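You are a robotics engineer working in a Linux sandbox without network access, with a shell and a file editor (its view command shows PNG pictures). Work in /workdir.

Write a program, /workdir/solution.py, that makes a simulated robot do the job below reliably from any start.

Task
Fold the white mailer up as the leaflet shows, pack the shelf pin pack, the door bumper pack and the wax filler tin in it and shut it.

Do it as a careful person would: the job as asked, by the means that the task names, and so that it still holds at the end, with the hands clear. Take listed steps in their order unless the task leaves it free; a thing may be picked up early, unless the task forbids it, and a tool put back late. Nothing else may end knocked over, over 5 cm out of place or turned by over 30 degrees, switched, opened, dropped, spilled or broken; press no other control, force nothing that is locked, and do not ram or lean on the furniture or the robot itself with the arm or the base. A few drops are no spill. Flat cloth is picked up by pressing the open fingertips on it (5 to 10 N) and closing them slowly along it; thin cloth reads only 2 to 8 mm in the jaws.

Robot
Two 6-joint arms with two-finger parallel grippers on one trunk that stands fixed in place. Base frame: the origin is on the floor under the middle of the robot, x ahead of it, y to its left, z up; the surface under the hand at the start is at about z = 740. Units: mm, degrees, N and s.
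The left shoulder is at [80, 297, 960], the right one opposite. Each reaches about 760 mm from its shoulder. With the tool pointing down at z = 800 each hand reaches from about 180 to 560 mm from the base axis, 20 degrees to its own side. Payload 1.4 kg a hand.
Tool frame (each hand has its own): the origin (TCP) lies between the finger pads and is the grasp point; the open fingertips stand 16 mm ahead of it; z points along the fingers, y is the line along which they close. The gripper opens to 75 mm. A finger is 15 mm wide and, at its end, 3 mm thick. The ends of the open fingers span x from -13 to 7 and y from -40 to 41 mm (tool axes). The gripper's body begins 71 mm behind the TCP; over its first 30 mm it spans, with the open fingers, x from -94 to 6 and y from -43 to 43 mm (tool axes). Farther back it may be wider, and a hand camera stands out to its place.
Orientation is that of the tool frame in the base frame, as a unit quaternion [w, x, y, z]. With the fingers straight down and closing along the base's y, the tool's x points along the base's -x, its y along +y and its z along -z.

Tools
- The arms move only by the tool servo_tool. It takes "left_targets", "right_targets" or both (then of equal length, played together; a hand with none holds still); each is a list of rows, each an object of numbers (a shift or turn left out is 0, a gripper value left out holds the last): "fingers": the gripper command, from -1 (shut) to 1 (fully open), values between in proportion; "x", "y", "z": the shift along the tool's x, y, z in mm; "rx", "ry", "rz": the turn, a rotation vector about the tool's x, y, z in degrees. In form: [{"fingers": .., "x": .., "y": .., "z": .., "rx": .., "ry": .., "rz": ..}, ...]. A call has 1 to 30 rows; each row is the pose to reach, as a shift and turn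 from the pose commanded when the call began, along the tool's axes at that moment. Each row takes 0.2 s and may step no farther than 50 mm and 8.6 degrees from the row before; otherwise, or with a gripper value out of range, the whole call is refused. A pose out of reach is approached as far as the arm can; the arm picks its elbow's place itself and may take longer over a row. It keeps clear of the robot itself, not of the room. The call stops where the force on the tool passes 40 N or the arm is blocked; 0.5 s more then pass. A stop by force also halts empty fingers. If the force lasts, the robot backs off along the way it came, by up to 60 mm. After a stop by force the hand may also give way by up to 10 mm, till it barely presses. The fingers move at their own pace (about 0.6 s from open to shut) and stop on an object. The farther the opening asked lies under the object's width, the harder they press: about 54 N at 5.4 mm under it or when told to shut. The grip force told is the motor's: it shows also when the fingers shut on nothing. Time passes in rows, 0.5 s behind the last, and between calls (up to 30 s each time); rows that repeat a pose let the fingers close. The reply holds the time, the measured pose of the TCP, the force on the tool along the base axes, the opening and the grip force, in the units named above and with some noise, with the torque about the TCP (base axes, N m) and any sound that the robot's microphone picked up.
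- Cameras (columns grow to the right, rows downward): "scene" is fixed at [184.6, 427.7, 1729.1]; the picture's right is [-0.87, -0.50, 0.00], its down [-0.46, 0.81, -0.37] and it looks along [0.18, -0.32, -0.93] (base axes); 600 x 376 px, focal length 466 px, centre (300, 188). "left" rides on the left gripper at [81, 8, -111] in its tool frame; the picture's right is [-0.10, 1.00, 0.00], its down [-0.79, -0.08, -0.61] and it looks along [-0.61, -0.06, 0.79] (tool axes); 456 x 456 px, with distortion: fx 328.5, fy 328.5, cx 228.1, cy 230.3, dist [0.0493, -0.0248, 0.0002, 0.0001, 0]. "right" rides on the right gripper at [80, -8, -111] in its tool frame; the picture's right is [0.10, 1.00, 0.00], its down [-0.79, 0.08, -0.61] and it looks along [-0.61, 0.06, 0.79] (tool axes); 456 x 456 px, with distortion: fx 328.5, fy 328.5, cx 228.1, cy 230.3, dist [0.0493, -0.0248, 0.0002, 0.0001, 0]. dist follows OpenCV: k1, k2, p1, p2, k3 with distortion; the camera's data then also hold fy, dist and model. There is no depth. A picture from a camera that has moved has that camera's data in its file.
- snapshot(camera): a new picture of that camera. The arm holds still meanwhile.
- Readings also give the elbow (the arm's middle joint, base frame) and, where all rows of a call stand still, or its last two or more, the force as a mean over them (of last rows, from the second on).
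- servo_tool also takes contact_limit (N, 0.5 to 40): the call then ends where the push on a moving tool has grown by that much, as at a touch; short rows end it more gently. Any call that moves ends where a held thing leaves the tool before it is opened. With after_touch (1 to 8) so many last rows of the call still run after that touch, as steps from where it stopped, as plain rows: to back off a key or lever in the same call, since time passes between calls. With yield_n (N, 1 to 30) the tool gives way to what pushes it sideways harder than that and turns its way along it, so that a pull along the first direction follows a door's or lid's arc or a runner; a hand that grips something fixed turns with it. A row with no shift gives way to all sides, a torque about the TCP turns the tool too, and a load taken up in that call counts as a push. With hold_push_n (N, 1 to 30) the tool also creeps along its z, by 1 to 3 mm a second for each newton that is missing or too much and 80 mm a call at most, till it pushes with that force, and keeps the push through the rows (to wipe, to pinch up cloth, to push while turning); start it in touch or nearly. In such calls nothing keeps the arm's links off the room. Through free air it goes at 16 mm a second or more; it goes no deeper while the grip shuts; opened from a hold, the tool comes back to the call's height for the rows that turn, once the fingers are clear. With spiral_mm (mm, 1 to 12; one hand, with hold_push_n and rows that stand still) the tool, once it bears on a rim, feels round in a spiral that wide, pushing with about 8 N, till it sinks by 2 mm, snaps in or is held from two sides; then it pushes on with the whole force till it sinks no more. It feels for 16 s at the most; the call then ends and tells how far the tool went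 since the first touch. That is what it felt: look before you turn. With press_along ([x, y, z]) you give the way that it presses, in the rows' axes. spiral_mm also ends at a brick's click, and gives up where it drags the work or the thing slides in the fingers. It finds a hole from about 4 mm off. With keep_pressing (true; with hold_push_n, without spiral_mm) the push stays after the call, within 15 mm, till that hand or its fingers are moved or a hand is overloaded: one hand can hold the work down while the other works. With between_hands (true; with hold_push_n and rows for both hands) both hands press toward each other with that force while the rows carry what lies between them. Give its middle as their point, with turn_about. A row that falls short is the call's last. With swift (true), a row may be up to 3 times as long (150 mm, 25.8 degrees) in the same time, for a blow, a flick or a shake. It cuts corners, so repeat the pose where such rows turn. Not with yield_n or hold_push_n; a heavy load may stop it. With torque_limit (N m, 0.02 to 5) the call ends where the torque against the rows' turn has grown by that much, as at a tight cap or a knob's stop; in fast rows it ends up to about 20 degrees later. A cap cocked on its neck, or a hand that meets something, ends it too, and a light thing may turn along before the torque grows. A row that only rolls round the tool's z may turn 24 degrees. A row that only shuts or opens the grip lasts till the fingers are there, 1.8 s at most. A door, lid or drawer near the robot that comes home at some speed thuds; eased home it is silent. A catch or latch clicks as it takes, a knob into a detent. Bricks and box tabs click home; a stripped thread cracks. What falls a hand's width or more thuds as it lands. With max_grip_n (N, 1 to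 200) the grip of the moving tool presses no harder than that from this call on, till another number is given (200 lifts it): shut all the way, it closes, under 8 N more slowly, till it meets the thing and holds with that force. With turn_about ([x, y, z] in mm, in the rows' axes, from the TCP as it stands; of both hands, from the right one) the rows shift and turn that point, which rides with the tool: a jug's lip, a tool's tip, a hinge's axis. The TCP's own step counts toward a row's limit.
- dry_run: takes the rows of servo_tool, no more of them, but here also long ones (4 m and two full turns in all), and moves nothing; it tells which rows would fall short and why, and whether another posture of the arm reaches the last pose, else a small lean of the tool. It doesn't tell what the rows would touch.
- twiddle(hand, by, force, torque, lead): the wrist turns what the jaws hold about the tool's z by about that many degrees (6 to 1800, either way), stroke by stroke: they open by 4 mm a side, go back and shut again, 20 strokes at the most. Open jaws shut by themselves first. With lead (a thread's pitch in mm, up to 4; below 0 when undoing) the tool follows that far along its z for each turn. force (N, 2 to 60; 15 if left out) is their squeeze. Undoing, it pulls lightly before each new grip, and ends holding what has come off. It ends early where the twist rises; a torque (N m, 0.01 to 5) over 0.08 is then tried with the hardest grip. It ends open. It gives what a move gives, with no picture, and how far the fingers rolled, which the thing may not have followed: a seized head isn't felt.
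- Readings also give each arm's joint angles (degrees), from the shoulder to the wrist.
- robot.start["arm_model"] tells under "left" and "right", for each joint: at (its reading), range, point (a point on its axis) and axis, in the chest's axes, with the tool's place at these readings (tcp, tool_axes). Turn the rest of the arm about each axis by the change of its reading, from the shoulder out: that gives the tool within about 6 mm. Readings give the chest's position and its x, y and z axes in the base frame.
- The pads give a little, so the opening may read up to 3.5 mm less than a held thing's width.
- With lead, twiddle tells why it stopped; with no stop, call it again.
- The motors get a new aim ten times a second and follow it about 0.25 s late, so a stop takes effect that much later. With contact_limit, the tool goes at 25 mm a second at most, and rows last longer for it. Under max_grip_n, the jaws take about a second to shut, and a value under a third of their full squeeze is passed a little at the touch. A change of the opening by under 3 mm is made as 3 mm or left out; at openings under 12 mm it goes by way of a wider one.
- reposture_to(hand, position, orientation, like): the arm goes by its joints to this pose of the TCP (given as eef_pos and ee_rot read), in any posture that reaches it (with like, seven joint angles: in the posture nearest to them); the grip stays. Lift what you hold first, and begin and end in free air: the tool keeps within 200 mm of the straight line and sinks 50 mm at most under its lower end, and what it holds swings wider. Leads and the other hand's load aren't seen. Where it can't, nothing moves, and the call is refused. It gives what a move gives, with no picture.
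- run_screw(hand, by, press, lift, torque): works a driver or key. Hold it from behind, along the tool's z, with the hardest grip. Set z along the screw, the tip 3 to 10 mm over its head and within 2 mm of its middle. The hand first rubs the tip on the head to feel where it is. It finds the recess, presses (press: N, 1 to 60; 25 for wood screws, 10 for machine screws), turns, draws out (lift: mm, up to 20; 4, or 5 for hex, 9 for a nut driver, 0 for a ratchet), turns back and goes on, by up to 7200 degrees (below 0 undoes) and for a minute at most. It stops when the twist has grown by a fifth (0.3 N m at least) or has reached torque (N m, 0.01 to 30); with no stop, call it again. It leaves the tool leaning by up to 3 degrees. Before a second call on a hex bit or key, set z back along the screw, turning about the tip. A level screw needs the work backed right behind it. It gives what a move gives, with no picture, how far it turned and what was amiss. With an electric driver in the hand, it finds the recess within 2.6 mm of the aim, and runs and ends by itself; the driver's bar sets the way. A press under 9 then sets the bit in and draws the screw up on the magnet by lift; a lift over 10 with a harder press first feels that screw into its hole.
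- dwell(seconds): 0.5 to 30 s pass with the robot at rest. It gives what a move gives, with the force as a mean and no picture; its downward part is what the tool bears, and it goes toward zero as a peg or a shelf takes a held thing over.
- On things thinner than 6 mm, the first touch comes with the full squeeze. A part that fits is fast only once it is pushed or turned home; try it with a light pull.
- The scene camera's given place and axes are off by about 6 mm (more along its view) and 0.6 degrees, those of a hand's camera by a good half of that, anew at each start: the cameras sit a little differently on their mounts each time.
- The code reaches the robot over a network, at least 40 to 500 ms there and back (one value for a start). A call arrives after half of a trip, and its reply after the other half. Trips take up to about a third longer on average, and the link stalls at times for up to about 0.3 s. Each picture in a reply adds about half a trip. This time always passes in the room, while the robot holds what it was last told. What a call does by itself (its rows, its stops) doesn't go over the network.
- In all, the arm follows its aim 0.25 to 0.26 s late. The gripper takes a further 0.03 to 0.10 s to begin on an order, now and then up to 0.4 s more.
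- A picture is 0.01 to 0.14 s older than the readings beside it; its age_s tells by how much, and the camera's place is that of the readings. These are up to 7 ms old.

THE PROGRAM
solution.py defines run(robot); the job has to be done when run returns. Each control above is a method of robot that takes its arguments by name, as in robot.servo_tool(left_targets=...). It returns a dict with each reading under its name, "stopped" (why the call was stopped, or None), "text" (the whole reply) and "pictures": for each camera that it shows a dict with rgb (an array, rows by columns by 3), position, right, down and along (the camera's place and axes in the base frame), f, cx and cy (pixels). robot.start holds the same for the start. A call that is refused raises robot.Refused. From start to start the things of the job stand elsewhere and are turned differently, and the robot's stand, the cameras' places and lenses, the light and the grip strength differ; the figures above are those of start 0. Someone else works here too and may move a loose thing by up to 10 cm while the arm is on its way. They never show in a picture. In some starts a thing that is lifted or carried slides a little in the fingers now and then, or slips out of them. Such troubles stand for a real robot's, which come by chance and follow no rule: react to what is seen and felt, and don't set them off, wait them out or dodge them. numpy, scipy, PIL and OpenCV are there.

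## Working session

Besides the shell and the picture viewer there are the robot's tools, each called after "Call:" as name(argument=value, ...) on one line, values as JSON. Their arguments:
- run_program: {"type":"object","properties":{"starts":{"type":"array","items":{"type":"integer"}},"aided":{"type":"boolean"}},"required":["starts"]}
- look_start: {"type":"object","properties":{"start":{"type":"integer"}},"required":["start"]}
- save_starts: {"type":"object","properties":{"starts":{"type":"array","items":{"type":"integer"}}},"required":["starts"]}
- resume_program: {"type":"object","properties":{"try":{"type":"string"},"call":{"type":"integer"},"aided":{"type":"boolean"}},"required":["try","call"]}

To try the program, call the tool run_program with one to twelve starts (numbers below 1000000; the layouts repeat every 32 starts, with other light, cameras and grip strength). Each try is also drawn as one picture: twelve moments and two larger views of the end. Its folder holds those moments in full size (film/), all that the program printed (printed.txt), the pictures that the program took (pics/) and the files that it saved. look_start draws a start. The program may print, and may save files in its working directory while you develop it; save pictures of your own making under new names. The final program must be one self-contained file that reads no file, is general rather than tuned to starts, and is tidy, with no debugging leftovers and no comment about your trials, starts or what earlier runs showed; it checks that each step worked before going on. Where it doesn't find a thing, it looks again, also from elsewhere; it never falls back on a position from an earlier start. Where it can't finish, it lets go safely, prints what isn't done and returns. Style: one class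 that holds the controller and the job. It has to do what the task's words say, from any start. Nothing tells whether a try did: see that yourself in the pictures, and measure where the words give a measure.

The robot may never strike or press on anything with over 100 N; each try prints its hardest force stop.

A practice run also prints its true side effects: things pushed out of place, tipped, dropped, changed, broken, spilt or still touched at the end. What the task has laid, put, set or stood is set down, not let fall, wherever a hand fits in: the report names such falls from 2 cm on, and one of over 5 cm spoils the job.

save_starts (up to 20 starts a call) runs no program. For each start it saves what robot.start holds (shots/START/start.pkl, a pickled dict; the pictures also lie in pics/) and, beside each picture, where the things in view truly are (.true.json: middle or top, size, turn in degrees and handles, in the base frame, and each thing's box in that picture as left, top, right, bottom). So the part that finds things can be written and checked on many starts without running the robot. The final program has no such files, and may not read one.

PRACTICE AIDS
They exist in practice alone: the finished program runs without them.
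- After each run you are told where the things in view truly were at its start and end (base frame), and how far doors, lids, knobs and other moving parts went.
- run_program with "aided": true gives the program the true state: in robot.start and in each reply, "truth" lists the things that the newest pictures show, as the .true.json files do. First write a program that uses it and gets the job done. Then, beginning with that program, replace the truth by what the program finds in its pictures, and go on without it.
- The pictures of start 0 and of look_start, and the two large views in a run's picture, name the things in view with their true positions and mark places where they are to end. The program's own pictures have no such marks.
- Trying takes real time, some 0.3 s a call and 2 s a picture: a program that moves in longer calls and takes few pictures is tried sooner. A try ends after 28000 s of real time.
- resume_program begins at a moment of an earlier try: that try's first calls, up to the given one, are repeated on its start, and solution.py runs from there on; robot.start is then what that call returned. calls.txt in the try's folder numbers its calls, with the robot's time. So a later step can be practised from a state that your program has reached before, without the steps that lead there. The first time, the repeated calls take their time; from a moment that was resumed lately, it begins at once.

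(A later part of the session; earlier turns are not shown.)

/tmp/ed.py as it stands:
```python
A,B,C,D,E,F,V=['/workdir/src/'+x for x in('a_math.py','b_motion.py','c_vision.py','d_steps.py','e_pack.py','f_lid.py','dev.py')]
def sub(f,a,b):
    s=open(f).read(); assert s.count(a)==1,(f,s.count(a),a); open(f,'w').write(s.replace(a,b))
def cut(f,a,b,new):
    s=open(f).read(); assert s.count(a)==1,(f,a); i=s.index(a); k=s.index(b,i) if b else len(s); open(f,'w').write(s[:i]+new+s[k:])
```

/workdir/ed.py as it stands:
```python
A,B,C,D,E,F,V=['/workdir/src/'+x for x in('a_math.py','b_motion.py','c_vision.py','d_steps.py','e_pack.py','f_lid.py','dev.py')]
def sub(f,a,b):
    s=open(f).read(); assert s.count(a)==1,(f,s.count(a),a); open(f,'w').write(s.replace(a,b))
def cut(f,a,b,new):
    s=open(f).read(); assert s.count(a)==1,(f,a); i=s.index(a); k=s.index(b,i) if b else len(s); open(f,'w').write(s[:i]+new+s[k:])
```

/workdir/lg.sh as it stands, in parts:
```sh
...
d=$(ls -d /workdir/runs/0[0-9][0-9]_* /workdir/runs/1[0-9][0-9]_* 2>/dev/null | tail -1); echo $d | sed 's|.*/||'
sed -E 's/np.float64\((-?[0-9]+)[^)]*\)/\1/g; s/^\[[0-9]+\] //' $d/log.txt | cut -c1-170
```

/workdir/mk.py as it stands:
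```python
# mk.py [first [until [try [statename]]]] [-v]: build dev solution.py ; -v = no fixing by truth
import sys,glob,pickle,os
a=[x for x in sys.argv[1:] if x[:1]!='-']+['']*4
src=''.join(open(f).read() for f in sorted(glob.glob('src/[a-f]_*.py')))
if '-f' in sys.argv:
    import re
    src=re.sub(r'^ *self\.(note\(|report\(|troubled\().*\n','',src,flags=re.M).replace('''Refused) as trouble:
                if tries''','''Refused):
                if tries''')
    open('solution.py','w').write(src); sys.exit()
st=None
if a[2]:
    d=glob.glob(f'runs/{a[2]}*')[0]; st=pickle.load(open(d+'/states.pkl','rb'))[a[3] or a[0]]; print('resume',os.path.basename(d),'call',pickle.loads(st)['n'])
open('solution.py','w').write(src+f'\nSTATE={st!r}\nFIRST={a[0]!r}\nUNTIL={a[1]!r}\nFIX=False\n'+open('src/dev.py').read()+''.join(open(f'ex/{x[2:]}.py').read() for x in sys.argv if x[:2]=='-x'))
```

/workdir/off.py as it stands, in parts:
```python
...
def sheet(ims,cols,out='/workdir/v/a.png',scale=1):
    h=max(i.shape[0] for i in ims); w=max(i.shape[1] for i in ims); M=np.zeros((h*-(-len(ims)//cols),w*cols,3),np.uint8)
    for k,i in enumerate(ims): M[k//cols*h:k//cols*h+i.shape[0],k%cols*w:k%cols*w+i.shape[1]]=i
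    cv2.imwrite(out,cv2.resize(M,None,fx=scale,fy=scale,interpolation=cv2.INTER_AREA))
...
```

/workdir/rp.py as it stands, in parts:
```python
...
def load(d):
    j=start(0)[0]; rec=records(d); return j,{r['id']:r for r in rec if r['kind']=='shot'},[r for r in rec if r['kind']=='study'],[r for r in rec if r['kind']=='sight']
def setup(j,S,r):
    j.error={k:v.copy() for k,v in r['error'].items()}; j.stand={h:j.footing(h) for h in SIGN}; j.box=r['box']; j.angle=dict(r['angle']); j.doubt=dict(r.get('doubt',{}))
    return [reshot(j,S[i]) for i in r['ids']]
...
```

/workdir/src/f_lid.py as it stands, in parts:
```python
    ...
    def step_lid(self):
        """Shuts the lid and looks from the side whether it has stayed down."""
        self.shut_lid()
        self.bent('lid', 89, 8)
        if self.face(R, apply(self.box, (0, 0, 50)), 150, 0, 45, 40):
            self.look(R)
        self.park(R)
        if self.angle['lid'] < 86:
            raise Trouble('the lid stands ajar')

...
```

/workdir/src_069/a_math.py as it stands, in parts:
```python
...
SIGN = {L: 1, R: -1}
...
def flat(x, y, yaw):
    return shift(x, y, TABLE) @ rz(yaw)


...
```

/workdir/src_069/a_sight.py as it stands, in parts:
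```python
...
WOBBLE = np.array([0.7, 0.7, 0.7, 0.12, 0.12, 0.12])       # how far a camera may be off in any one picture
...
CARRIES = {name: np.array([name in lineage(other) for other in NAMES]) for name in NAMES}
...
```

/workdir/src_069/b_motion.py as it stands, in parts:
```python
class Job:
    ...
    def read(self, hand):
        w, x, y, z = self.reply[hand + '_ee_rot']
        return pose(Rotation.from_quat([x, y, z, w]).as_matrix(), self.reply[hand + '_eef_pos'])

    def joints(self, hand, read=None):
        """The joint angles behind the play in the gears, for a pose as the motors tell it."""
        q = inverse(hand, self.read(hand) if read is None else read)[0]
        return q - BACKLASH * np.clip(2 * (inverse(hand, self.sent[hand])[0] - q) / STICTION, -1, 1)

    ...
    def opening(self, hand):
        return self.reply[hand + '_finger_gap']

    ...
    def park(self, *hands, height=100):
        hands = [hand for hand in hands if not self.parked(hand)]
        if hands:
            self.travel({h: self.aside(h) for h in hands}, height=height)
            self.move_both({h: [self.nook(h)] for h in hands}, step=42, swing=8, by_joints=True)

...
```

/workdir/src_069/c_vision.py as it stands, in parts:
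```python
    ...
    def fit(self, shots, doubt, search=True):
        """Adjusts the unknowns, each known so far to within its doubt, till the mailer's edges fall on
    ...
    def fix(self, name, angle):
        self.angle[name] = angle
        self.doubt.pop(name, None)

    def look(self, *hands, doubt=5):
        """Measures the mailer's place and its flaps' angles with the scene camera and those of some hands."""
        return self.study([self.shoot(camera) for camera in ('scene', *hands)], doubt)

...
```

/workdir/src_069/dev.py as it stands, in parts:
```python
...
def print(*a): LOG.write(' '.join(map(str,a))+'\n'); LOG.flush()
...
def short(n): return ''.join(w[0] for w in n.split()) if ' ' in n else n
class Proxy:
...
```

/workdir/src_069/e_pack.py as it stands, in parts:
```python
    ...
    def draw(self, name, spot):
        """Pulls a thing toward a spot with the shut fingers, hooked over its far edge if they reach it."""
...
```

Call:
resume_program(try="070_start1014", call=637, aided=true)

```text
start 1014: the program ran to its end; ended at 1459 s after 106 calls; force stops 0; side effects: none; picture: runs/090_start1014/film.png
truly, at the start (base frame, mm): white mailer middle [391.0, 195.0, 741.0], turned -118.0 degrees; shelf pin pack middle [437.0, -78.0, 749.0], turned 46.0 degrees; white mailer inside top [394.0, 193.0, 743.0], turned -118.0 degrees; door bumper pack middle [349.0, -131.0, 748.0], turned 93.0 degrees; wax filler tin middle [672.0, -63.0, 749.0], turned 55.0 degrees; spin cap middle [320.0, -511.0, 755.0], turned 0.0 degrees; spin cap middle [320.0, -445.0, 755.0], turned 0.0 degrees; blue square tile middle [335.0, -350.0, 745.0], turned -90.0 degrees; white mailer right front ear middle [254.0, 135.0, 741.0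], turned to -0.0 degrees (shut 90.0, open 0.0); yellow square tile middle [413.0, -350.0, 745.0], turned -90.0 degrees; setting board middle [505.0, -545.0, 766.0], turned -90.0 degrees; white mailer front wall middle [308.0, 239.0, 741.0], turned to 0.0 degrees (shut 90.0, open 0.0); white mailer right outer wall middle [332.0, 84.0, 741.0], turned to 0.0 degrees (shut 90.0, open 0.0); white mailer right wall top middle [315.0, 52.0, 741.0], turned to 0.0 degrees (shut 90.0, open 0.0); yellow square tile middle [491.0, -350.0, 745.0], turned -90.0 degrees; white mailer right inner wall middle [298.0, 21.0, 741.0], turned to 0.0 degrees (shut 90.0, open 0.0)
truly, at the end (base frame, mm): spin cap middle [320.0, -511.0, 755.0], turned 0.0 degrees; spin cap middle [320.0, -445.0, 755.0], turned 0.0 degrees; blue square tile middle [335.0, -350.0, 745.0], turned -90.0 degrees; yellow square tile middle [413.0, -350.0, 745.0], turned -90.0 degrees; teal oblong tile middle [345.0, -735.0, 745.0], turned 0.0 degrees; setting board middle [505.0, -545.0, 766.0], turned -90.0 degrees; yellow square tile middle [491.0, -350.0, 745.0], turned -90.0 degrees; black liner middle [450.0, -280.0, 747.0], turned 0.0 degrees; white oblong tile middle [345.0, -813.0, 745.0], turned 0.0 degrees; black liner middle [450.0, -235.0, 747.0], turned 0.0 degrees
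truly, parts that move: white mailer right front ear turns from 90 (shut) to 0 (open) degrees: -0 at the start, -0 to 90 on the way, 89.5 at the end; white mailer front wall turns from 90 (shut) to 0 (open) degrees: 0 at the start, 0 to 89.8 on the way, 89.4 at the end; white mailer right outer wall turns from 90 (shut) to 0 (open) degrees: 0 at the start, 0 to 90.4 on the way, 89.6 at the end; white mailer right wall top turns from 90 (shut) to 0 (open) degrees: 0 at the start, 0 to 82.1 on the way, 82.1 at the end; white mailer right inner wall turns from 90 (shut) to 0 (open) degrees: 0 at the start, 0 to 97.2 on the way, 97.2 at the end; white mailer right back ear turns from 90 (shut) to 0 (open) degrees: 90 at the start, 89.5 to 90 on the way, 89.5 at the end; white mailer right lid wing turns from 90 (shut) to 0 (open) degrees: 89.9 at the start, 89.1 to 90.4 on the way, 89.9 at the end; white mailer tuck flap turns from 90 (shut) to 0 (open) degrees: 41.9 at the start, 41.9 to 133.8 on the way, 94.2 at the end
```

```bash
cd /workdir && grep -v '^   t=' $(ls -d runs/* | tail -1)/log.txt | sed 's/np.float64//g' | cut -c1-150; grep '^   t=' $(ls -d runs/* | tail -1)/log.txt | tail -12 | cut -c1-120
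```

```text
== lid [639] t=1256
[646] (10, (49.60726692664858), (-22.032792491679206), 14) l [5 44 213] e[5 3 10] F[1 3 1] g40.2/0 B(379,34,-93,0) lid:5 tuck:44
[647] (18, 140, 36) l [6 13 172] e[6 -20 27] F[-2 -6 10] g27.0/3 lid:24 tuck:83
[648] (36, 132, 36) l [7 -22 145] e[7 -29 16] F[-2 -2 8] g30.2/2 back:90 lid:47 tuck:76
  [648] TROUBLE injected @ _low:2112 shut_lid:1860 step_lid:1883
[651] then l [7 -22 145] e[7 -29 16] F[-2 -2 8] g30.2/2
[651] then r [79 -35 67] e[-1 1 -2] F[0 -2 9] g0.0/6
[668] look recover 0.65 e[ 0.2  3.1 -0.1] lid=0(+0~20)? tuck=63(+0~20)? rw=90(+0~20)? lw=89(+0~20)?  B(375,24,-93,0) lid:23 tuck:48
[668] look recover 0.65 e[ 0.2  3.1 -0.1] lid=25(+0~20)? tuck=63(+0~20)? rw=90(+0~20)? lw=89(+0~20)? 
[668] look recover 0.66 e[0.1 3.1 0. ] lid=50(+0~20)? tuck=63(+0~20)? rw=90(+0~20)? lw=89(+0~20)? 
[668] look recover 0.75 e[ 0.   3.1 -0.4] lid=25(+0~2)? tuck=63(+0~20)? rw=90(+0~20)? lw=89(+0~20)? 
[671] look recover 0.75 e[-1.2  2.6 -0.2] lid=24(+1~2) tuck=48(-0~2) rw=90(+0~2) lw=89(-0~20) 
[673] look recover 0.76 e[-1.1  2.8 -0.2] lw=89(-0~20) 
[676] look recover 0.70 e[ 0.   2.1 -0.3] lw=92(+2~2) 
[688] look pin 0.57 e[ 0.2  3.3 -0.3] 
[693] pinned r [84 -51 67] e[1 3 -2] F[-2 -1 7] g0.0/4
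[697] look open_lid 0.66 e[ 0.4  3.1 -0. ] 
[698] opened l [14 99 215] e[0 -7 1] F[-2 -6 0] g75.0/0 back:89 lid:-12 tuck:45
[702] look open_lid 0.69 e[1.1 2.4 0. ] lid=4(+1~2) tuck=47(+0~16)  back:90 lid:3 tuck:46
[705] look open_lid 0.77 e[1.7 2.5 0.2] tuck=46(-1~2) 
[712] (10, (53.73457757379697), (-24.252594672947147), 14) l [6 30 213] e[6 4 6] F[1 2 1] g47.0/0 lid:10
[713] (12, 72, -12, 15) l [5 21 196] e[5 0 3] F[1 2 2] g55.7/0 back:90 lid:18 tuck:58
[714] (12, 90, 0, 15) l [6 17 184] e[6 -5 3] F[0 1 4] g58.6/0 lid:19 tuck:77
[715] (13, 105, 11, 12) l [6 14 173] e[6 -9 3] F[-1 -1 5] g52.6/0 lid:21 tuck:92
[716] (15, 120, 23, 6) l [5 14 164] e[5 -9 5] F[-1 -4 4] g41.1/1 tuck:108
  [717] !! stopped in row 6 (left hand): the held thing left the tool; the comman 
[718] (18, 135, 35) l [5 21 159] e[5 0 10] F[-1 -3 3] g28.6/3 lid:16 tuck:126
[719] (18, 140, 36) l [5 23 158] e[5 1 11] F[0 -3 5] g25.8/2 tuck:132
[720] (36, 132, 36) l [5 3 141] e[5 6 10] F[1 1 4] g29.9/2 back:91 lid:28
[723] (62, 128, 36) l [5 -22 107] e[5 4 9] F[0 0 3] g32.3/4 B(373,24,-92,0) lid:53 tuck:134
[724] (74, 112, 36) l [4 -35 79] e[4 0 0] F[1 1 2] g40.5/2 lid:72 tuck:118
[726] closed in l [-1 -36 75] e[3 -1 -2] F[1 -3 3] g40.3/2 B(375,28,-93,0) lid:75 tuck:113
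[727] released l [-6 -37 82] e[-2 10 1] F[0 -1 2] g57.9/1 B(377,28,-93,0) tuck:102
[728] down l [-5 -41 66] e[-2 9 -1] F[0 0 4] g57.9/0 front:89 lid:91 tuck:89
[731] pressed l [-7 -40 64] e[-4 10 -3] F[-2 -2 17] g57.8/0
[735] look shut_lid 0.75 e[-1.2  5.3  0.3] lid=91(+6~0) tuck=88(-6~0)  lid:85 tuck:94
[741] look step_lid 0.73 e[ 0.6  5.6 -0.2] lid=86(+1~2) tuck=88(-6~0) 
== end [743] t=1459
   t=1421.2 lid=91.0 tuck=88.6 lw=89.8 rw=89.9 front=89.2 back=91.1 [336.  45. 816.]
   t=1423.0 lid=91.1 tuck=88.6 lw=89.8 rw=89.9 front=89.2 back=91.1 [336.  46. 816.]
   t=1425.0 lid=91.4 tuck=88.2 lw=89.8 rw=89.9 front=89.3 back=91.1 [336.  47. 815.]
   t=1435.8 lid=91.5 tuck=88.1 lw=89.8 rw=89.9 front=89.4 back=91.1 [336.  47. 815.]
   t=1437.5 lid=91.5 tuck=88.1 lw=89.8 rw=89.9 front=89.4 back=91.1 [336.  45. 816.]
   t=1440.1 lid=85.0 tuck=94.2 lw=89.8 rw=89.9 front=89.4 back=91.1 [336.  45. 891.]
   t=1445.4 lid=85.0 tuck=94.2 lw=89.8 rw=89.9 front=89.4 back=90.7 [271. 398. 962.]
   t=1448.0 lid=85.0 tuck=94.2 lw=89.8 rw=89.9 front=89.4 back=90.7 [ 48. 512. 964.]
   t=1448.9 lid=85.0 tuck=94.2 lw=89.8 rw=89.9 front=89.4 back=90.7 [ 47. 511. 964.]
   t=1452.6 lid=85.0 tuck=94.2 lw=89.8 rw=89.9 front=89.4 back=90.7 [ 47. 511. 964.]
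   t=1457.1 lid=85.0 tuck=94.2 lw=89.8 rw=89.9 front=89.4 back=90.7 [ 47. 512. 964.]
   t=1458.7 lid=85.0 tuck=94.2 lw=89.8 rw=89.9 front=89.4 back=90.7 [ 47. 512. 964.]
```

```bash
cd /workdir; for d in runs/070_* runs/068_* runs/07[3-9]_* runs/08[023]_*; do [ -f $d/log.txt ] && echo "$(basename $d | cut -c1-14) $(grep -E 'closed in|released|\] down|pressed|look step_lid' $d/log.txt | tail -5 | sed -E 's/^\[[0-9]+\] //; s/ l \[[^]]*\]//; s/ F\[[^]]*\]//; s/ g[0-9.]+\/[0-9]+//; s/ B\([^)]*\)//; s/closed in/C/; s/released/R/; s/down/D/; s/pressed/P/; s/look step_lid [0-9.]+( e\[[^]]*\])?/L/' | tr '\n' '|' | cut -c1-190)"; done
```

```text
070_start1014 C e[0 -12 -8] lid:78 tuck:99|R e[-5 -5 -5]|D e[-4 -3 -3] front:89 lid:90 tuck:90|P e[-6 -2 -6]|L |
070_start231 C e[-9 -13 -15]|R e[-11 -10 -10]|D e[-7 -6 -5] lid:85 tuck:94|P e[-10 -11 -15] lid:91 tuck:89|L |
070_start232 C e[-4 -15 -11]|R e[-8 -9 -8]|D e[-6 -5 -5] tuck:93 lid:86|P e[-8 -5 -13] tuck:88 lid:91|L lw=85(-4~0) |
070_start233 C e[-6 -13 -11] tuck:107|R e[-7 -4 -8] tuck:102|D e[-6 -3 -5] lid:86 tuck:93|P e[-10 -3 -13] front:89 lid:91 tuck:88|L |
070_start234 C e[-2 -11 -10]|R e[-4 -4 -5]|D e[-4 -4 -3] lid:88 tuck:92|P e[-5 -4 -10] lid:91 tuck:88|L rt=80(-4~0) ri=100(+4~0) |
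070_start235 C e[-10 -10 -14]|R e[-12 -6 -11]|D e[-10 -5 -7] lid:86 tuck:93|P e[-13 -8 -17] lid:91 tuck:88|L |
070_start236 C e[-5 -11 -10] tuck:101|R e[-8 -7 -7]|D e[-7 -6 -6] front:89 lid:89 tuck:91|P e[-9 -7 -11] lid:91 tuck:88|L |
070_start237 C e[0 -9 -3] lid:74|R e[-5 -4 -1]|D e[-4 -4 -1] lid:87 tuck:92|P e[-7 -7 -8] lid:91 tuck:88|L |
070_start238 C e[-9 -13 -14]|R e[-11 -7 -12]|D e[-10 -5 -7] lid:87 tuck:93|P e[-12 -6 -15] lid:91 tuck:88|L lw=85(-4~0) |
070_start239 C e[-4 -14 -11] lid:77 tuck:100|R e[-7 -9 -8]|D e[-6 -5 -3] lid:86 tuck:93|P e[-8 -7 -12] lid:91 tuck:88|L |
070_start246 C e[-10 -20 -15] lid:78|R e[-12 -14 -11]|D e[-9 -10 -4] lid:87 tuck:92|P e[-11 -10 -11] lid:91 tuck:88|L |
070_start278 C e[-3 -12 -3] lid:74|R e[-5 -3 -2]|D e[-5 -4 -2] lid:89 tuck:90|P e[-7 -3 -6] lid:91 tuck:88|L rw=86(-4~0) |
068_start217 C e[-3 -12 -6] lid:75 tuck:101|R e[-6 -3 -4]|D e[-4 -2 -1] lid:87 tuck:93|P e[-8 -1 -9] lid:91 tuck:88|L |
068_start218 C e[-10 -11 -13]|R e[-11 -9 -10]|D e[-9 -5 -5] lid:84 tuck:96|P e[-11 -12 -17] lid:91 tuck:89|L lt=80(-5~0) li=100(+5~0) |
068_start219 C e[-1 -14 -9] tuck:102|R e[-6 -6 -6] tuck:100|D e[-5 -5 -4] tuck:90 lid:89|P e[-7 -7 -9] tuck:88 lid:91|L rt=80(-7~0) ri=100(+8~0) |
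068_start220 C e[-1 -5 -3] tuck:108|R e[-6 2 -2] tuck:102|D e[-6 1 -1] lw:89 lid:87 tuck:93|P e[-8 -2 -9] lid:91 tuck:89|L |
068_start221 C e[-10 -10 -12] lid:77 tuck:100|R e[-12 -6 -9]|D e[-10 -2 -5] lid:86 tuck:93|P e[-13 -5 -14] lid:91 tuck:89|L |
068_start222 C e[-9 -13 -15]|R e[-9 -10 -10]|D e[-7 -7 -5] lid:84 tuck:95|P e[-10 -11 -16] lid:91 tuck:89|L rt=80(-3~0) ri=100(+4~0) |
068_start223 C e[1 -10 -7]|R e[-5 -4 -5] lid:75|D e[-5 -4 -3] lid:88 tuck:91|P e[-7 -4 -9] lid:91 tuck:88|L |
068_start224 C e[-4 -5 -4]|R e[-5 2 -3] tuck:102|D e[-5 1 -4] lid:89 tuck:91|P e[-8 1 -9] lid:91 tuck:88|L |
068_start225 C e[-11 -11 -10] tuck:101|R e[-11 -8 -8]|D e[-11 -6 -6] front:89 lid:88 tuck:92|P e[-12 -9 -12] lid:91 tuck:88|L |
068_start226 C e[-7 -8 -10] tuck:103|R e[-9 -2 -6] tuck:100|D e[-9 -2 -5] front:89 lid:91 tuck:88|P e[-8 -6 -7]|L rt=80(-6~0) ri=100(+7~0) lw=86(-4~0) |
068_start227 C e[-7 -9 -9] tuck:107|R e[-10 -1 -8] tuck:102|D e[-9 -1 -5] lid:86 tuck:94|P e[-12 -2 -15] lid:91 tuck:89|L rw=136(+47~2) |
068_start228 C e[1 -9 -5] lid:76 tuck:101|R e[-5 -3 -4]|D e[-5 -2 -3] lid:90 tuck:90|P e[-6 -4 -7] lid:91 tuck:88|L |
073_start237 C e[-3 -11 -9] tuck:108|R e[-6 3 -1] lid:68 tuck:104|D e[-5 0 -3] lid:84 tuck:95|P e[-10 -5 -14] lid:91 tuck:89|L |
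074_start237 C e[0 -12 -4] lid:73 tuck:113|R e[-2 1 2] lid:70 tuck:103|D e[-2 -1 1] lid:85 tuck:94|P e[-6 -5 -9] lid:91 tuck:89|L |
075_start237 C e[-1 -9 -7] tuck:114|R e[-3 4 2] lid:68 tuck:104|D e[-5 2 -2] lid:84 tuck:95|P e[-9 -3 -13] lid:91 tuck:89|L |
076_start1014 
077_start1014 C e[5 -8 -3] lid:77|R e[-1 3 0] lid:74 tuck:102|D e[0 3 0] front:89 lid:90 tuck:89|P e[-4 4 -2]|L |
078_start1014 C e[7 -5 7] lid:73 tuck:129|R e[1 7 7] tuck:103|D e[2 6 6] front:89 lid:90 tuck:90|P e[-1 7 3]|L |
079_start1014 C e[-3 -9 -8]|R e[-7 -2 -5]|D e[-6 1 -4] lid:89 tuck:90|P e[-7 0 -7] lid:91 tuck:88|L |
080_start1014 C e[-3 -5 -6] lid:77 tuck:109|R e[-4 6 -1] lid:73 tuck:102|D e[-4 5 -3] lid:91 tuck:89|P e[-6 6 -5]|L |
082_start1014 C e[-3 -5 -6] tuck:104|R e[-8 4 -2] tuck:102|D e[-8 4 -1] front:89 lid:88 tuck:92|P e[-10 5 -7] lid:91 tuck:88|L rw=100(+10~2) lw=94(+4~2) |
083_start1014 C e[1 -7 -4] lid:75 tuck:107|R e[-3 5 0] lid:72 tuck:102|D e[-1 3 -1] front:89 lid:89 tuck:91|P e[-5 -2 -5] lid:91 tuck:89|L |
```

```bash
cd /workdir && grep -v '^   t=' runs/082_start1014/log.txt | grep -v look | sed 's/np.float64//g' | cut -c1-120 | tail -22; grep '^   t=' runs/082_start1014/log.txt | cut -c1-120 | head -9; grep -h pressed runs/070_*/log.txt runs/07[7-9]*/log.txt runs/080*/log.txt| cut -c1-70; cat ex/lidw.py
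```

```text
[717] pressed l [-2 -39 70] e[-6 4 -5] F[-1 -3 15] g57.6/0 front:91 lid:87 tuck:43
  [722] TROUBLE the lid does not stay shut @ step_lid:1877
[725] then l [5 -52 148] e[0 8 2] F[1 2 -1] g57.8/0 back:91
[725] then r [531 -158 203] e[0 0 3] F[1 2 -1] g0.0/3
[763] pinned r [83 -55 67] e[0 -1 -2] F[-1 -1 7] g0.0/3
[768] opened l [13 98 207] e[0 -4 -5] F[2 3 3] g74.9/0 B(400,22,-97,0) front:91 back:89 lid:-11 tuck:45
[779] (10, (71.42082314559838), (-13.063208376226573), 14) l [3 3 195] e[3 -1 8] F[0 2 1] g53.8/0 lid:19 tuck:68
[780] (12, 72, -12, 15) l [3 -6 186] e[3 -6 0] F[2 3 1] g56.6/0 lid:24 tuck:71
[781] (12, 90, 0, 15) l [2 -6 170] e[2 -10 -4] F[0 0 4] g56.6/0 lid:26 tuck:87
[782] (13, 105, 11, 12) l [2 -6 158] e[2 -12 -4] F[1 -2 2] g53.8/1 lid:28 tuck:98
[783] (15, 120, 23, 6) l [2 -3 151] e[2 -10 0] F[0 -4 2] g41.0/0 tuck:110
[784] (18, 135, 35) l [2 2 150] e[2 -5 9] F[-1 -4 3] g28.8/4 tuck:122
  [785] !! stopped in row 2 (left hand): the held thing left the tool; the comman 
[786] (18, 140, 36) l [2 4 148] e[2 -5 8] F[0 -2 4] g26.1/2 lid:30 tuck:129
[787] (36, 132, 36) l [1 -7 135] e[1 -3 4] F[1 2 3] g30.1/2 lid:38 tuck:127
[790] (62, 128, 36) l [1 -29 99] e[1 -3 1] F[1 1 1] g32.2/3 B(402,21,-97,0) lid:62 tuck:124
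[791] (74, 112, 36) l [0 -37 77] e[0 -2 -1] F[1 1 2] g41.9/2 B(404,22,-97,0) lid:74 tuck:106
[793] closed in l [-1 -37 76] e[-3 -5 -6] F[1 0 0] g41.8/2 tuck:104
[794] released l [-7 -41 85] e[-8 4 -2] F[-1 -2 0] g59.0/0 tuck:102
[795] down l [-6 -44 70] e[-8 4 -1] F[-1 -1 4] g58.9/0 front:89 lid:88 tuck:92
[797] pressed l [-8 -43 65] e[-10 5 -7] F[0 -3 13] g58.9/0 lid:91 tuck:88
== end [804] t=1558
   t=1381.5 lid=79.3 tuck=69.7 lw=89.8 rw=89.9 front=89.8 back=89.4 [330.  45. 815.]
   t=1389.5 lid=85.4 tuck=55.8 lw=89.8 rw=89.9 front=90.1 back=89.4 [338.  43. 826.]
   t=1391.3 lid=86.3 tuck=50.7 lw=89.8 rw=89.9 front=90.8 back=89.4 [339.  44. 824.]
   t=1393.3 lid=87.0 tuck=42.9 lw=89.8 rw=89.9 front=91.2 back=89.4 [339.  45. 822.]
   t=1538.5 lid=88.0 tuck=91.6 lw=89.8 rw=89.9 front=89.4 back=90.0 [360.  46. 822.]
   t=1540.2 lid=91.2 tuck=88.4 lw=89.8 rw=89.9 front=89.3 back=90.0 [360.  46. 817.]
   t=1542.3 lid=91.4 tuck=88.2 lw=89.8 rw=89.9 front=89.3 back=90.0 [361.  48. 816.]
   t=1544.9 lid=91.3 tuck=88.3 lw=89.8 rw=89.9 front=89.4 back=90.0 [364.  42. 900.]
   t=1548.5 lid=91.3 tuck=88.3 lw=89.8 rw=89.9 front=89.4 back=90.0 [365.  42. 900.]
[654] pressed l [-10 -43 65] e[-6 -2 -6] F[0 -2 16] g58.9/0
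[582] pressed l [-5 -52 63] e[-10 -11 -15] F[2 1 10] g58.9/0 lid:91 tu
[575] pressed l [-7 -46 63] e[-8 -5 -13] F[-1 -1 13] g58.3/0 tuck:88 l
[593] pressed l [-6 -43 63] e[-10 -3 -13] F[-1 -1 13] g57.6/0 front:89
[655] pressed l [-5 -46 63] e[-5 -4 -10] F[-1 -1 14] g58.9/0 lid:91 tu
[563] pressed l [-7 -52 61] e[-13 -8 -17] F[1 1 12] g57.6/0 lid:91 tuc
[601] pressed l [-7 -50 63] e[-9 -7 -11] F[0 -1 13] g58.2/0 lid:91 tuc
[617] pressed l [-10 -51 60] e[-7 -7 -8] F[0 -1 13] g58.2/0 lid:91 tuc
[598] pressed l [-7 -46 64] e[-12 -6 -15] F[0 -1 12] g58.1/0 lid:91 tu
[578] pressed l [-9 -48 62] e[-8 -7 -12] F[0 -1 12] g58.0/0 lid:91 tuc
[580] pressed l [-5 -49 66] e[-11 -10 -11] F[-1 -1 13] g59.0/0 lid:91 
[596] pressed l [-6 -45 63] e[-7 -3 -6] F[-1 -1 14] g58.4/0 lid:91 tuc
[663] pressed l [-11 -42 65] e[-4 4 -2] F[-2 -3 17] g57.6/0
[663] pressed l [-10 -42 64] e[-1 7 3] F[-2 -3 16] g57.9/0
[664] pressed l [-5 -44 65] e[-7 0 -7] F[-2 -1 15] g58.9/0 lid:91 tuck
[717] pressed l [-7 -42 64] e[-6 6 -5] F[-1 -2 15] g57.8/0

_l=Job.lower_lid
def _low(s):
    _l(s); s.move(L,shift(*(s.box[:3,:3]@(0,-16,0)))@s.aim(L),step=4,wait=1)
Job.lower_lid=_low
_c=Proxy.eat
def _eat(s,r):
    _c(s,r)
    if s.truth.get('lid',0)>78 and 'time_s' in r: print(f"   t={r['time_s']:.1f}",*[f"{short(k)}={s.truth.get(k)}" for k in ('lid','tuck','front','back')],np.round(r['left_eef_pos']))
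Proxy.eat=_eat
Job.attempt=lambda s,step,mend: step()
```

```bash
cd /workdir && for d in runs/070_* runs/068_* runs/07[3-9]_* runs/08[0123]_* runs/090*; do [ -f $d/log.txt ] && echo "$(basename $d | cut -c1-14) $(sed -n '/== lid/,$p' $d/log.txt | grep -v '^   t=' | grep -oE 'tuck:1[1-9][0-9]' | cut -c6- | tr '\n' ' ')"; done | paste - - - | column -t -s$'\t'; diff <(sed -n '/def jaws/,/def step_lid/p' src_069/f_lid.py) <(sed -n '/def jaws/,/def shut_lid/p' src/f_lid.py)
```

```text
1c1
<     def jaws(self, lid, bend, depth, slack=0.0, reach=34):
---
>     def jaws(self, lid, bend, depth, slack=0.0):
4c4
<         near, far = apply(ry(-bend), (reach, 0, -1.5))[::2], np.array([-depth, -1.5 - slack])
---
>         near, far = apply(ry(-bend), (34 + slack / 2, 0, -1.5))[::2], np.array([-depth, -1.5 - slack])
29c29,30
<         self.measure(L, 'lid', 'tuck')
---
>         with suppress(Trouble):
>             self.measure(L, 'lid', 'tuck')
44c45
<         first = (bend, -34 * cos(bend), 14)
---
>         first = (bend, -41 * cos(bend), 14)
50,52c51,55
<         closing = [(12, 72, -10, 15), (12, 90, 0, 15), (13, 105, 11, 12), (15, 120, 23, 6), (18, 135, 35), (18, 140, 36)]
<         follow(0, (2, *first), (10, bend + 8, -34 * cos(bend + 8), 14))
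<         follow(2, *(stage for stage in closing if stage[1] > min(bend + 8, 130)))
---
>         closing = [(12, 72, -12, 15), (12, 90, 0, 15), (13, 105, 11, 12), (15, 120, 23, 6), (18, 135, 35), (18, 140, 36)]
>         follow(0, (2, *first), (10, bend + 8, -41 * cos(bend + 8), 14))
>         for stage in closing:
>             if stage[1] > min(bend + 8, 130):
>                 follow(2, stage)
67c70
<     def step_lid(self):
---
>     def shut_lid(self):
```

```bash
cd /workdir && for d in runs/070_* runs/068_* runs/07[3-9]_* runs/08[0123]_* runs/090*; do [ -f $d/log.txt ] && echo "$(basename $d | sed 's/start//') $(sed -n '/== lid/,$p' $d/log.txt | grep -v '^   t=' | grep -oE 'tuck:1[1-9][0-9]' | cut -c6- | tr '\n' ' ')"; done | paste -d'|' - - -
```

```text
070_1014 128 |070_231 126 121 |070_232 127 121 
070_233 135 133 130 110 |070_234 130 124 |070_235 124 122 115 
070_236 128 122 |070_237 112 |070_238 125 128 126 
070_239 126 122 |070_246 127 121 |070_278 124 118 
068_217 122 124 120 |068_218 118 113 |068_219 128 130 126 
068_220 131 128 110 |068_221 127 123 |068_222 121 125 120 
068_223 123 125 120 |068_224 127 |068_225 133 131 127 
068_226 131 128 111 |068_227 131 129 |068_228 128 122 
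073_237 122 127 114 |074_237 119 127 129 117 113 |075_237 124 130 134 135 118 114 
076_1014 |077_1014 123 139 146 144 142 127 |078_1014 111 136 141 143 145 133 129 
079_1014 118 128 125 120 |080_1014 115 130 136 131 116 |081_1014 126 138 135 133 117 
082_1014 116 113 110 122 129 127 124 |083_1014 114 128 134 131 111 |090_1014 126 132 134 118 113 
```

```bash
cd /workdir && python3 - <<'E'
from ed import *
sub(F,"if self.angle['lid'] < 86:","if self.angle['lid'] < 87.5:")
E
cat > lg2.sh <<'E'
f=$(ls -d runs/* | tail -1)/log.txt
sed -n '/released/,$p' $f | grep -v 'look recover' | sed 's/np.float64//g; s/lw=[0-9.]* rw=[0-9.]* //' | cut -c1-130 | awk '/^   t=/{k=$2 $3 $4 $5; if(k==p) next; p=k} {print}' | tail -${1:-40}
E
chmod +x lg2.sh; python3 mk.py lid '' 070_start1014 -xlidz
```

```text
resume 070_start1014 call 637
```

Call:
resume_program(try="070_start1014", call=637, aided=true)

```text
start 1014: the program ran to its end; ended at 1466 s after 101 calls; force stops 0; side effects: none; picture: runs/091_start1014/film.png
truly, at the start (base frame, mm): white mailer middle [391.0, 195.0, 741.0], turned -118.0 degrees; shelf pin pack middle [437.0, -78.0, 749.0], turned 46.0 degrees; white mailer inside top [394.0, 193.0, 743.0], turned -118.0 degrees; door bumper pack middle [349.0, -131.0, 748.0], turned 93.0 degrees; wax filler tin middle [672.0, -63.0, 749.0], turned 55.0 degrees; spin cap middle [320.0, -511.0, 755.0], turned 0.0 degrees; spin cap middle [320.0, -445.0, 755.0], turned 0.0 degrees; blue square tile middle [335.0, -350.0, 745.0], turned -90.0 degrees; white mailer right front ear middle [254.0, 135.0, 741.0], turned to -0.0 degrees (shut 90.0, open 0.0); yellow square tile middle [413.0, -350.0, 745.0], turned -90.0 degrees; setting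 board middle [505.0, -545.0, 766.0], turned -90.0 degrees; white mailer front wall middle [308.0, 239.0, 741.0], turned to 0.0 degrees (shut 90.0, open 0.0); white mailer right outer wall middle [332.0, 84.0, 741.0], turned to 0.0 degrees (shut 90.0, open 0.0); white mailer right wall top middle [315.0, 52.0, 741.0], turned to 0.0 degrees (shut 90.0, open 0.0); yellow square tile middle [491.0, -350.0, 745.0], turned -90.0 degrees; white mailer right inner wall middle [298.0, 21.0, 741.0], turned to 0.0 degrees (shut 90.0, open 0.0)
truly, at the end (base frame, mm): spin cap middle [320.0, -511.0, 755.0], turned 0.0 degrees; spin cap middle [320.0, -445.0, 755.0], turned 0.0 degrees; blue square tile middle [335.0, -350.0, 745.0], turned -90.0 degrees; yellow square tile middle [413.0, -350.0, 745.0], turned -90.0 degrees; teal oblong tile middle [345.0, -735.0, 745.0], turned 0.0 degrees; setting board middle [505.0, -545.0, 766.0], turned -90.0 degrees; yellow square tile middle [491.0, -350.0, 745.0], turned -90.0 degrees; black liner middle [450.0, -280.0, 747.0], turned 0.0 degrees; white oblong tile middle [345.0, -813.0, 745.0], turned 0.0 degrees; black liner middle [450.0, -235.0, 747.0], turned 0.0 degrees; white oblong tile middle [473.0, -735.0, 745.0], turned 0.0 degrees
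truly, parts that move: white mailer right front ear turns from 90 (shut) to 0 (open) degrees: -0 at the start, -0 to 90 on the way, 89.5 at the end; white mailer front wall turns from 90 (shut) to 0 (open) degrees: 0 at the start, 0 to 89.8 on the way, 89.4 at the end; white mailer right outer wall turns from 90 (shut) to 0 (open) degrees: 0 at the start, 0 to 90.4 on the way, 89.6 at the end; white mailer right wall top turns from 90 (shut) to 0 (open) degrees: 0 at the start, 0 to 82.2 on the way, 82.1 at the end; white mailer right inner wall turns from 90 (shut) to 0 (open) degrees: 0 at the start, 0 to 97.2 on the way, 97.2 at the end; white mailer right back ear turns from 90 (shut) to 0 (open) degrees: 90 at the start, 89.7 to 90 on the way, 89.7 at the end; white mailer right lid wing turns from 90 (shut) to 0 (open) degrees: 89.9 at the start, 89.9 to 89.9 on the way, 89.9 at the end; white mailer tuck flap turns from 90 (shut) to 0 (open) degrees: 41.9 at the start, 41.9 to 131.1 on the way, 88.4 at the end
```

```bash
cd /workdir && ./lg2.sh
```

```text
[722] released l [-8 -42 84] e[-8 -3 -5] F[-1 -1 0] g58.6/0
   t=1429.2 lid=88.8 tuck=90.9 front=89.4 back=91.2 [297.  35. 821.]
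[723] down l [-6 -45 70] e[-6 -3 -4] F[0 0 3] g58.6/0 lid:89 tuck:91
   t=1431.0 lid=91.2 tuck=88.4 front=89.3 back=91.2 [297.  36. 817.]
   t=1432.9 lid=91.2 tuck=88.4 front=89.4 back=91.2 [298.  38. 816.]
[726] pressed l [-9 -43 65] e[-8 -1 -8] F[0 -1 14] g58.6/0 lid:91 tuck:88
[730] look shut_lid 0.74 e[-2.8 14.9  0.2] 
   t=1452.9 lid=91.2 tuck=88.4 front=89.4 back=91.0 [273. 398. 962.]
[736] look step_lid 0.74 e[-0.9  5.7 -0.1] lid=89(-2~8) 
== end [738] t=1466
```

```bash
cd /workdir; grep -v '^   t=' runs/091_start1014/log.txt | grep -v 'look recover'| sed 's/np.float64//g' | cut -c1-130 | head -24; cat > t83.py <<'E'
from rp import *
ims=[]
for d in sys.argv[1:]:
  j,S,T,_=load(d)
  r=T[-1]
  shots=setup(j,S,r); wob={i: WOBBLE if s.camera in SIGN else WOBBLE * (2, 2, 4, 0.3, 0.3, 0.3) for i,s in enumerate(shots)}
  f=j.fit(shots,{'box':(5,5,2),**wob,**j.doubt}); w=CARRIES['lid'][f.owner]*np.where(f.distance<400,1,.25)
  print(d,j.doubt,j.angle['lid'],f.left['lid'],w@f.met,w.sum())
  ims+=[draw(j,s,1,f"{j.angle['lid']:.0f}")[:376] for s in shots[::-1]]
sheet(ims,4,scale=.8)
E
python3 t83.py 090_start1014 091_start1014
```

```text
== lid [639] t=1256
[645] (10, (49.60726692664858), (-22.032792491679206), 14) l [4 45 208] e[4 4 5] F[0 3 1] g40.2/0 B(379,34,-93,0) lid:6 tuck:45
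[646] (18, 140, 36) l [4 38 142] e[4 5 -3] F[0 0 1] g26.6/0 lid:26 tuck:47
[647] (36, 132, 36) l [1 21 136] e[1 14 6] F[0 4 2] g32.2/0 B(374,36,-90,0) lid:37
  [647] TROUBLE injected @ _low:2112 shut_lid:1860 step_lid:1883
[650] then l [1 21 136] e[1 14 6] F[0 4 2] g32.2/0
[650] then r [79 -35 67] e[-1 0 -2] F[1 -1 10] g0.0/6
[684] look pin 0.58 e[0.7 2.9 0.3] 
[688] pinned r [82 -56 67] e[-1 -2 -2] F[1 1 10] g0.0/30
[692] look open_lid 0.63 e[-0.4  2.7  0. ] 
[693] opened l [13 100 214] e[-1 -6 0] F[-3 -3 0] g74.9/1 back:88 lid:-11 tuck:42
[697] look open_lid 0.63 e[0.3 3.2 0. ] lid=14(+12~12) tuck=46(+1~16)  back:91 lid:2 tuck:45
[700] look open_lid 0.60 lid=4(+2~2) tuck=44(-1~2) 
[708] (10, (51.52196659748963), (-25.510796434459063), 14) l [4 26 215] e[4 0 7] F[2 3 1] g45.4/0 lid:10 tuck:47
[709] (12, 72, -12, 15) l [2 18 198] e[2 -2 4] F[1 2 2] g55.4/0 back:91 lid:16 tuck:58
[710] (12, 90, 0, 15) l [3 14 185] e[3 -7 4] F[0 0 4] g58.4/0 tuck:77
[711] (13, 105, 11, 12) l [3 13 171] e[3 -9 2] F[0 -1 4] g52.5/0 lid:18 tuck:96
[712] (15, 120, 23, 6) l [2 15 164] e[2 -7 5] F[-2 -3 4] g40.3/0 tuck:109
[713] (18, 135, 35) l [3 20 159] e[3 0 11] F[-1 -3 4] g28.6/2 lid:16 tuck:124
[714] (18, 140, 36) l [3 22 157] e[3 0 10] F[0 -1 4] g25.9/2 tuck:131
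[715] (36, 132, 36) l [3 -2 141] e[3 1 10] F[1 1 3] g30.1/3 lid:31 tuck:128
[718] (62, 128, 36) l [3 -34 97] e[3 -8 -1] F[0 0 2] g34.1/2 lid:64 tuck:119
[719] (74, 112, 36) l [2 -43 77] e[2 -8 -1] F[0 0 2] g41.8/2 lid:75 tuck:101
[721] closed in l [-5 -35 77] e[-5 -10 -7] F[0 0 -2] g41.6/0 B(345,26,-83,0)
090_start1014 {'right wing': 2, 'left wing': 2, 'lid': 8} 86.3361221989406 [0.2] 109.5 130.5
091_start1014 {'right wing': 2, 'left wing': 2, 'lid': 8} 99.50739258604143 [2.1] 35.25 35.25
```

View /workdir/v/a.png

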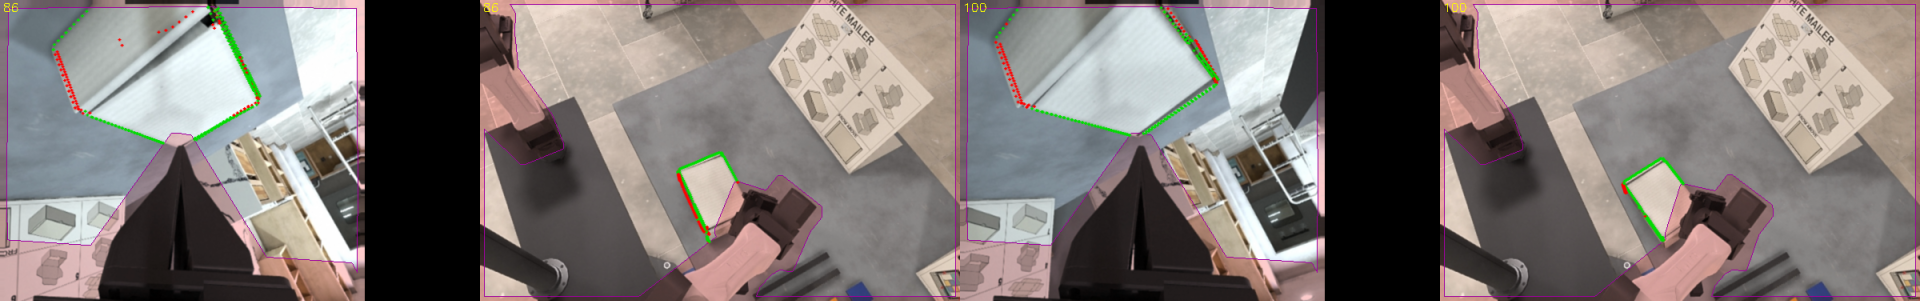

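```bash
cd /workdir && cat > ex/lidc.py <<'E'

_s=Job.shut_lid
def _chk(s):
    if getattr(Job,'hit',0): return _s(s)
    Job.hit=1
    for h in SIGN: s.sent[h]=s.read(h); s.q[h]=s.joints(h); s.force[h]=np.zeros(3); s.gap[h]=s.opening(h); s.told[h]=None; s.trim[h]=np.zeros(6); s.way[h]=np.zeros(6)
    s.box=flat(375,27,-93)
    s.fix('lid',91); s.fix('tuck',88)
    s.look(L,doubt=8)
    s.park(L); print('released')
Job.shut_lid=_chk
_c=Proxy.eat
def _eat(s,r):
    _c(s,r)
    if s.truth.get('lid',0)>78 and 'time_s' in r: print(f"   t={r['time_s']:.1f}",*[f"{short(k)}={s.truth.get(k)}" for k in ('lid','tuck','front','back')],np.round(r['left_eef_pos']))
Proxy.eat=_eat
E
python3 mk.py lid '' 081_start1014 -xlidc
```

```text
resume 081_start1014 call 639
```

Call:
resume_program(try="081_start1014", call=725, aided=true)

```text
start 1014: the program ran to its end; ended at 1532 s after 65 calls; force stops 0; side effects: none; picture: runs/092_start1014/film.png
truly, at the start (base frame, mm): white mailer middle [391.0, 195.0, 741.0], turned -118.0 degrees; shelf pin pack middle [437.0, -78.0, 749.0], turned 46.0 degrees; white mailer inside top [394.0, 193.0, 743.0], turned -118.0 degrees; door bumper pack middle [349.0, -131.0, 748.0], turned 93.0 degrees; wax filler tin middle [672.0, -63.0, 749.0], turned 55.0 degrees; spin cap middle [320.0, -511.0, 755.0], turned 0.0 degrees; spin cap middle [320.0, -445.0, 755.0], turned 0.0 degrees; blue square tile middle [335.0, -350.0, 745.0], turned -90.0 degrees; white mailer right front ear middle [254.0, 135.0, 741.0], turned to -0.0 degrees (shut 90.0, open 0.0); yellow square tile middle [413.0, -350.0, 745.0], turned -90.0 degrees; setting board middle [505.0, -545.0, 766.0], turned -90.0 degrees; white mailer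 front wall middle [308.0, 239.0, 741.0], turned to 0.0 degrees (shut 90.0, open 0.0); white mailer right outer wall middle [332.0, 84.0, 741.0], turned to 0.0 degrees (shut 90.0, open 0.0); white mailer right wall top middle [315.0, 52.0, 741.0], turned to 0.0 degrees (shut 90.0, open 0.0); yellow square tile middle [491.0, -350.0, 745.0], turned -90.0 degrees; white mailer right inner wall middle [298.0, 21.0, 741.0], turned to 0.0 degrees (shut 90.0, open 0.0)
truly, at the end (base frame, mm): spin cap middle [320.0, -511.0, 755.0], turned 0.0 degrees; spin cap middle [320.0, -445.0, 755.0], turned 0.0 degrees; blue square tile middle [335.0, -350.0, 745.0], turned -90.0 degrees; yellow square tile middle [413.0, -350.0, 745.0], turned -90.0 degrees; teal oblong tile middle [345.0, -735.0, 745.0], turned 0.0 degrees; setting board middle [505.0, -545.0, 766.0], turned -90.0 degrees; yellow square tile middle [491.0, -350.0, 745.0], turned -90.0 degrees; black liner middle [450.0, -280.0, 747.0], turned 0.0 degrees; white oblong tile middle [345.0, -813.0, 745.0], turned 0.0 degrees; black liner middle [450.0, -235.0, 747.0], turned 0.0 degrees; white oblong tile middle [473.0, -735.0, 745.0], turned 0.0 degrees
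truly, parts that move: white mailer right front ear turns from 90 (shut) to 0 (open) degrees: -0 at the start, -0 to 89.6 on the way, 89.6 at the end; white mailer front wall turns from 90 (shut) to 0 (open) degrees: 0 at the start, 0 to 89.4 on the way, 89.4 at the end; white mailer right outer wall turns from 90 (shut) to 0 (open) degrees: 0 at the start, 0 to 89.6 on the way, 89.6 at the end; white mailer right wall top turns from 90 (shut) to 0 (open) degrees: 0 at the start, 0 to 82 on the way, 82 at the end; white mailer right inner wall turns from 90 (shut) to 0 (open) degrees: 0 at the start, 0 to 97.3 on the way, 97.3 at the end; white mailer lid turns from 90 (shut) to 0 (open) degrees: 91.5 at the start, 82.1 to 91.5 on the way, 90.4 at the end; white mailer tuck flap turns from 90 (shut) to 0 (open) degrees: 88.1 at the start, 88.1 to 96.5 on the way, 89.2 at the end; white mailer left wall top turns from 90 (shut) to 0 (open) degrees: 80.8 at the start, 80.8 to 80.8 on the way, 80.8 at the end
```

```bash
cd /workdir && ./lg2.sh; grep 'look recover' $(ls -d runs/* | tail -1)/log.txt | cut -c1-140
```

```text
released
   t=1419.3 lid=82.1 tuck=96.5 front=89.4 back=90.9 [ 49. 509. 964.]
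[649] look step_lid 0.71 e[-0.   2.9  0.4] lid=82(+0~2) tuck=88(-8~0)  B(375,27,-94,0)
  [651] TROUBLE the lid stands ajar @ step_lid:1889
[654] then l [-473 -368 201] e[9 1 1] F[1 0 0] g57.9/0
[654] then r [530 -152 202] e[0 -2 2] F[0 0 1] g0.0/30
[689] look shut_lid 0.83 tuck=88(-8~0) rw=72(-18~2) lw=89(-0~20) 
   t=1494.3 lid=85.2 tuck=94.0 front=89.4 back=90.9 [325.  37. 826.]
[690] down l [4 -50 75] e[4 1 7] F[0 0 3] g57.9/0 lid:85 tuck:94
   t=1496.0 lid=91.2 tuck=88.4 front=89.4 back=91.0 [324.  39. 817.]
   t=1498.0 lid=91.3 tuck=88.3 front=89.4 back=91.0 [324.  41. 816.]
[693] pressed l [1 -51 65] e[1 0 -3] F[0 0 14] g57.8/0 lid:91 tuck:88
   t=1510.4 lid=91.3 tuck=88.3 front=89.4 back=90.9 [324.  38. 817.]
   t=1513.0 lid=90.4 tuck=89.2 front=89.4 back=90.9 [328.  38. 898.]
[697] look shut_lid 0.88 rw=72(-18~2) lw=89(+0~20)? 
[702] look step_lid 0.71 e[-0.3  3.4  0.5] lid=90(-0~2) rw=72(-18~2) lw=54(+0~2)? 
== end [704] t=1532
[657] look recover 0.65 e[-0.7  2.9  0.3] lid=0(+0~20)? rw=90(+0~20)? lw=89(+0~20)? 
[657] look recover 0.69 e[-2.1  2.7  0.6] lid=25(+0~20)? rw=90(+0~20)? lw=89(+0~20)? 
[657] look recover 0.69 e[-2.   2.7  0.6] lid=50(+0~20)? rw=90(+0~20)? lw=89(+0~20)? 
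[657] look recover 0.71 e[-1.3  2.8  0.3] lid=91(+0~20)? rw=90(+0~20)? lw=89(+0~20)? 
[660] look recover 0.73 lid=91(+9~20) tuck=88(-8~0) rw=90(-0~20) lw=89(-0~20) 
[662] look recover 0.62 e[-1.5  2.5  0.7] lid=91(+9~20) tuck=88(-8~0) rw=90(-0~20) lw=89(-0~20) 
[665] look recover 0.76 e[0.  2.1 0.8] lid=81(-1~2) tuck=88(-8~0) rw=71(-19~2) lw=89(-0~20) 
[668] look recover 0.73 tuck=88(-8~0) rw=72(-18~2) lw=89(-0~20) 
[671] look recover 0.81 e[0.7 3.4 0.2] tuck=88(-8~0) rw=72(-18~2) lw=89(-0~20) 
[674] look recover 0.77 tuck=88(-8~0) rw=72(-18~2) lw=89(-0~20) 
[677] look recover 0.68 tuck=88(-8~0) rw=72(-18~2) lw=89(-0~20) 
```

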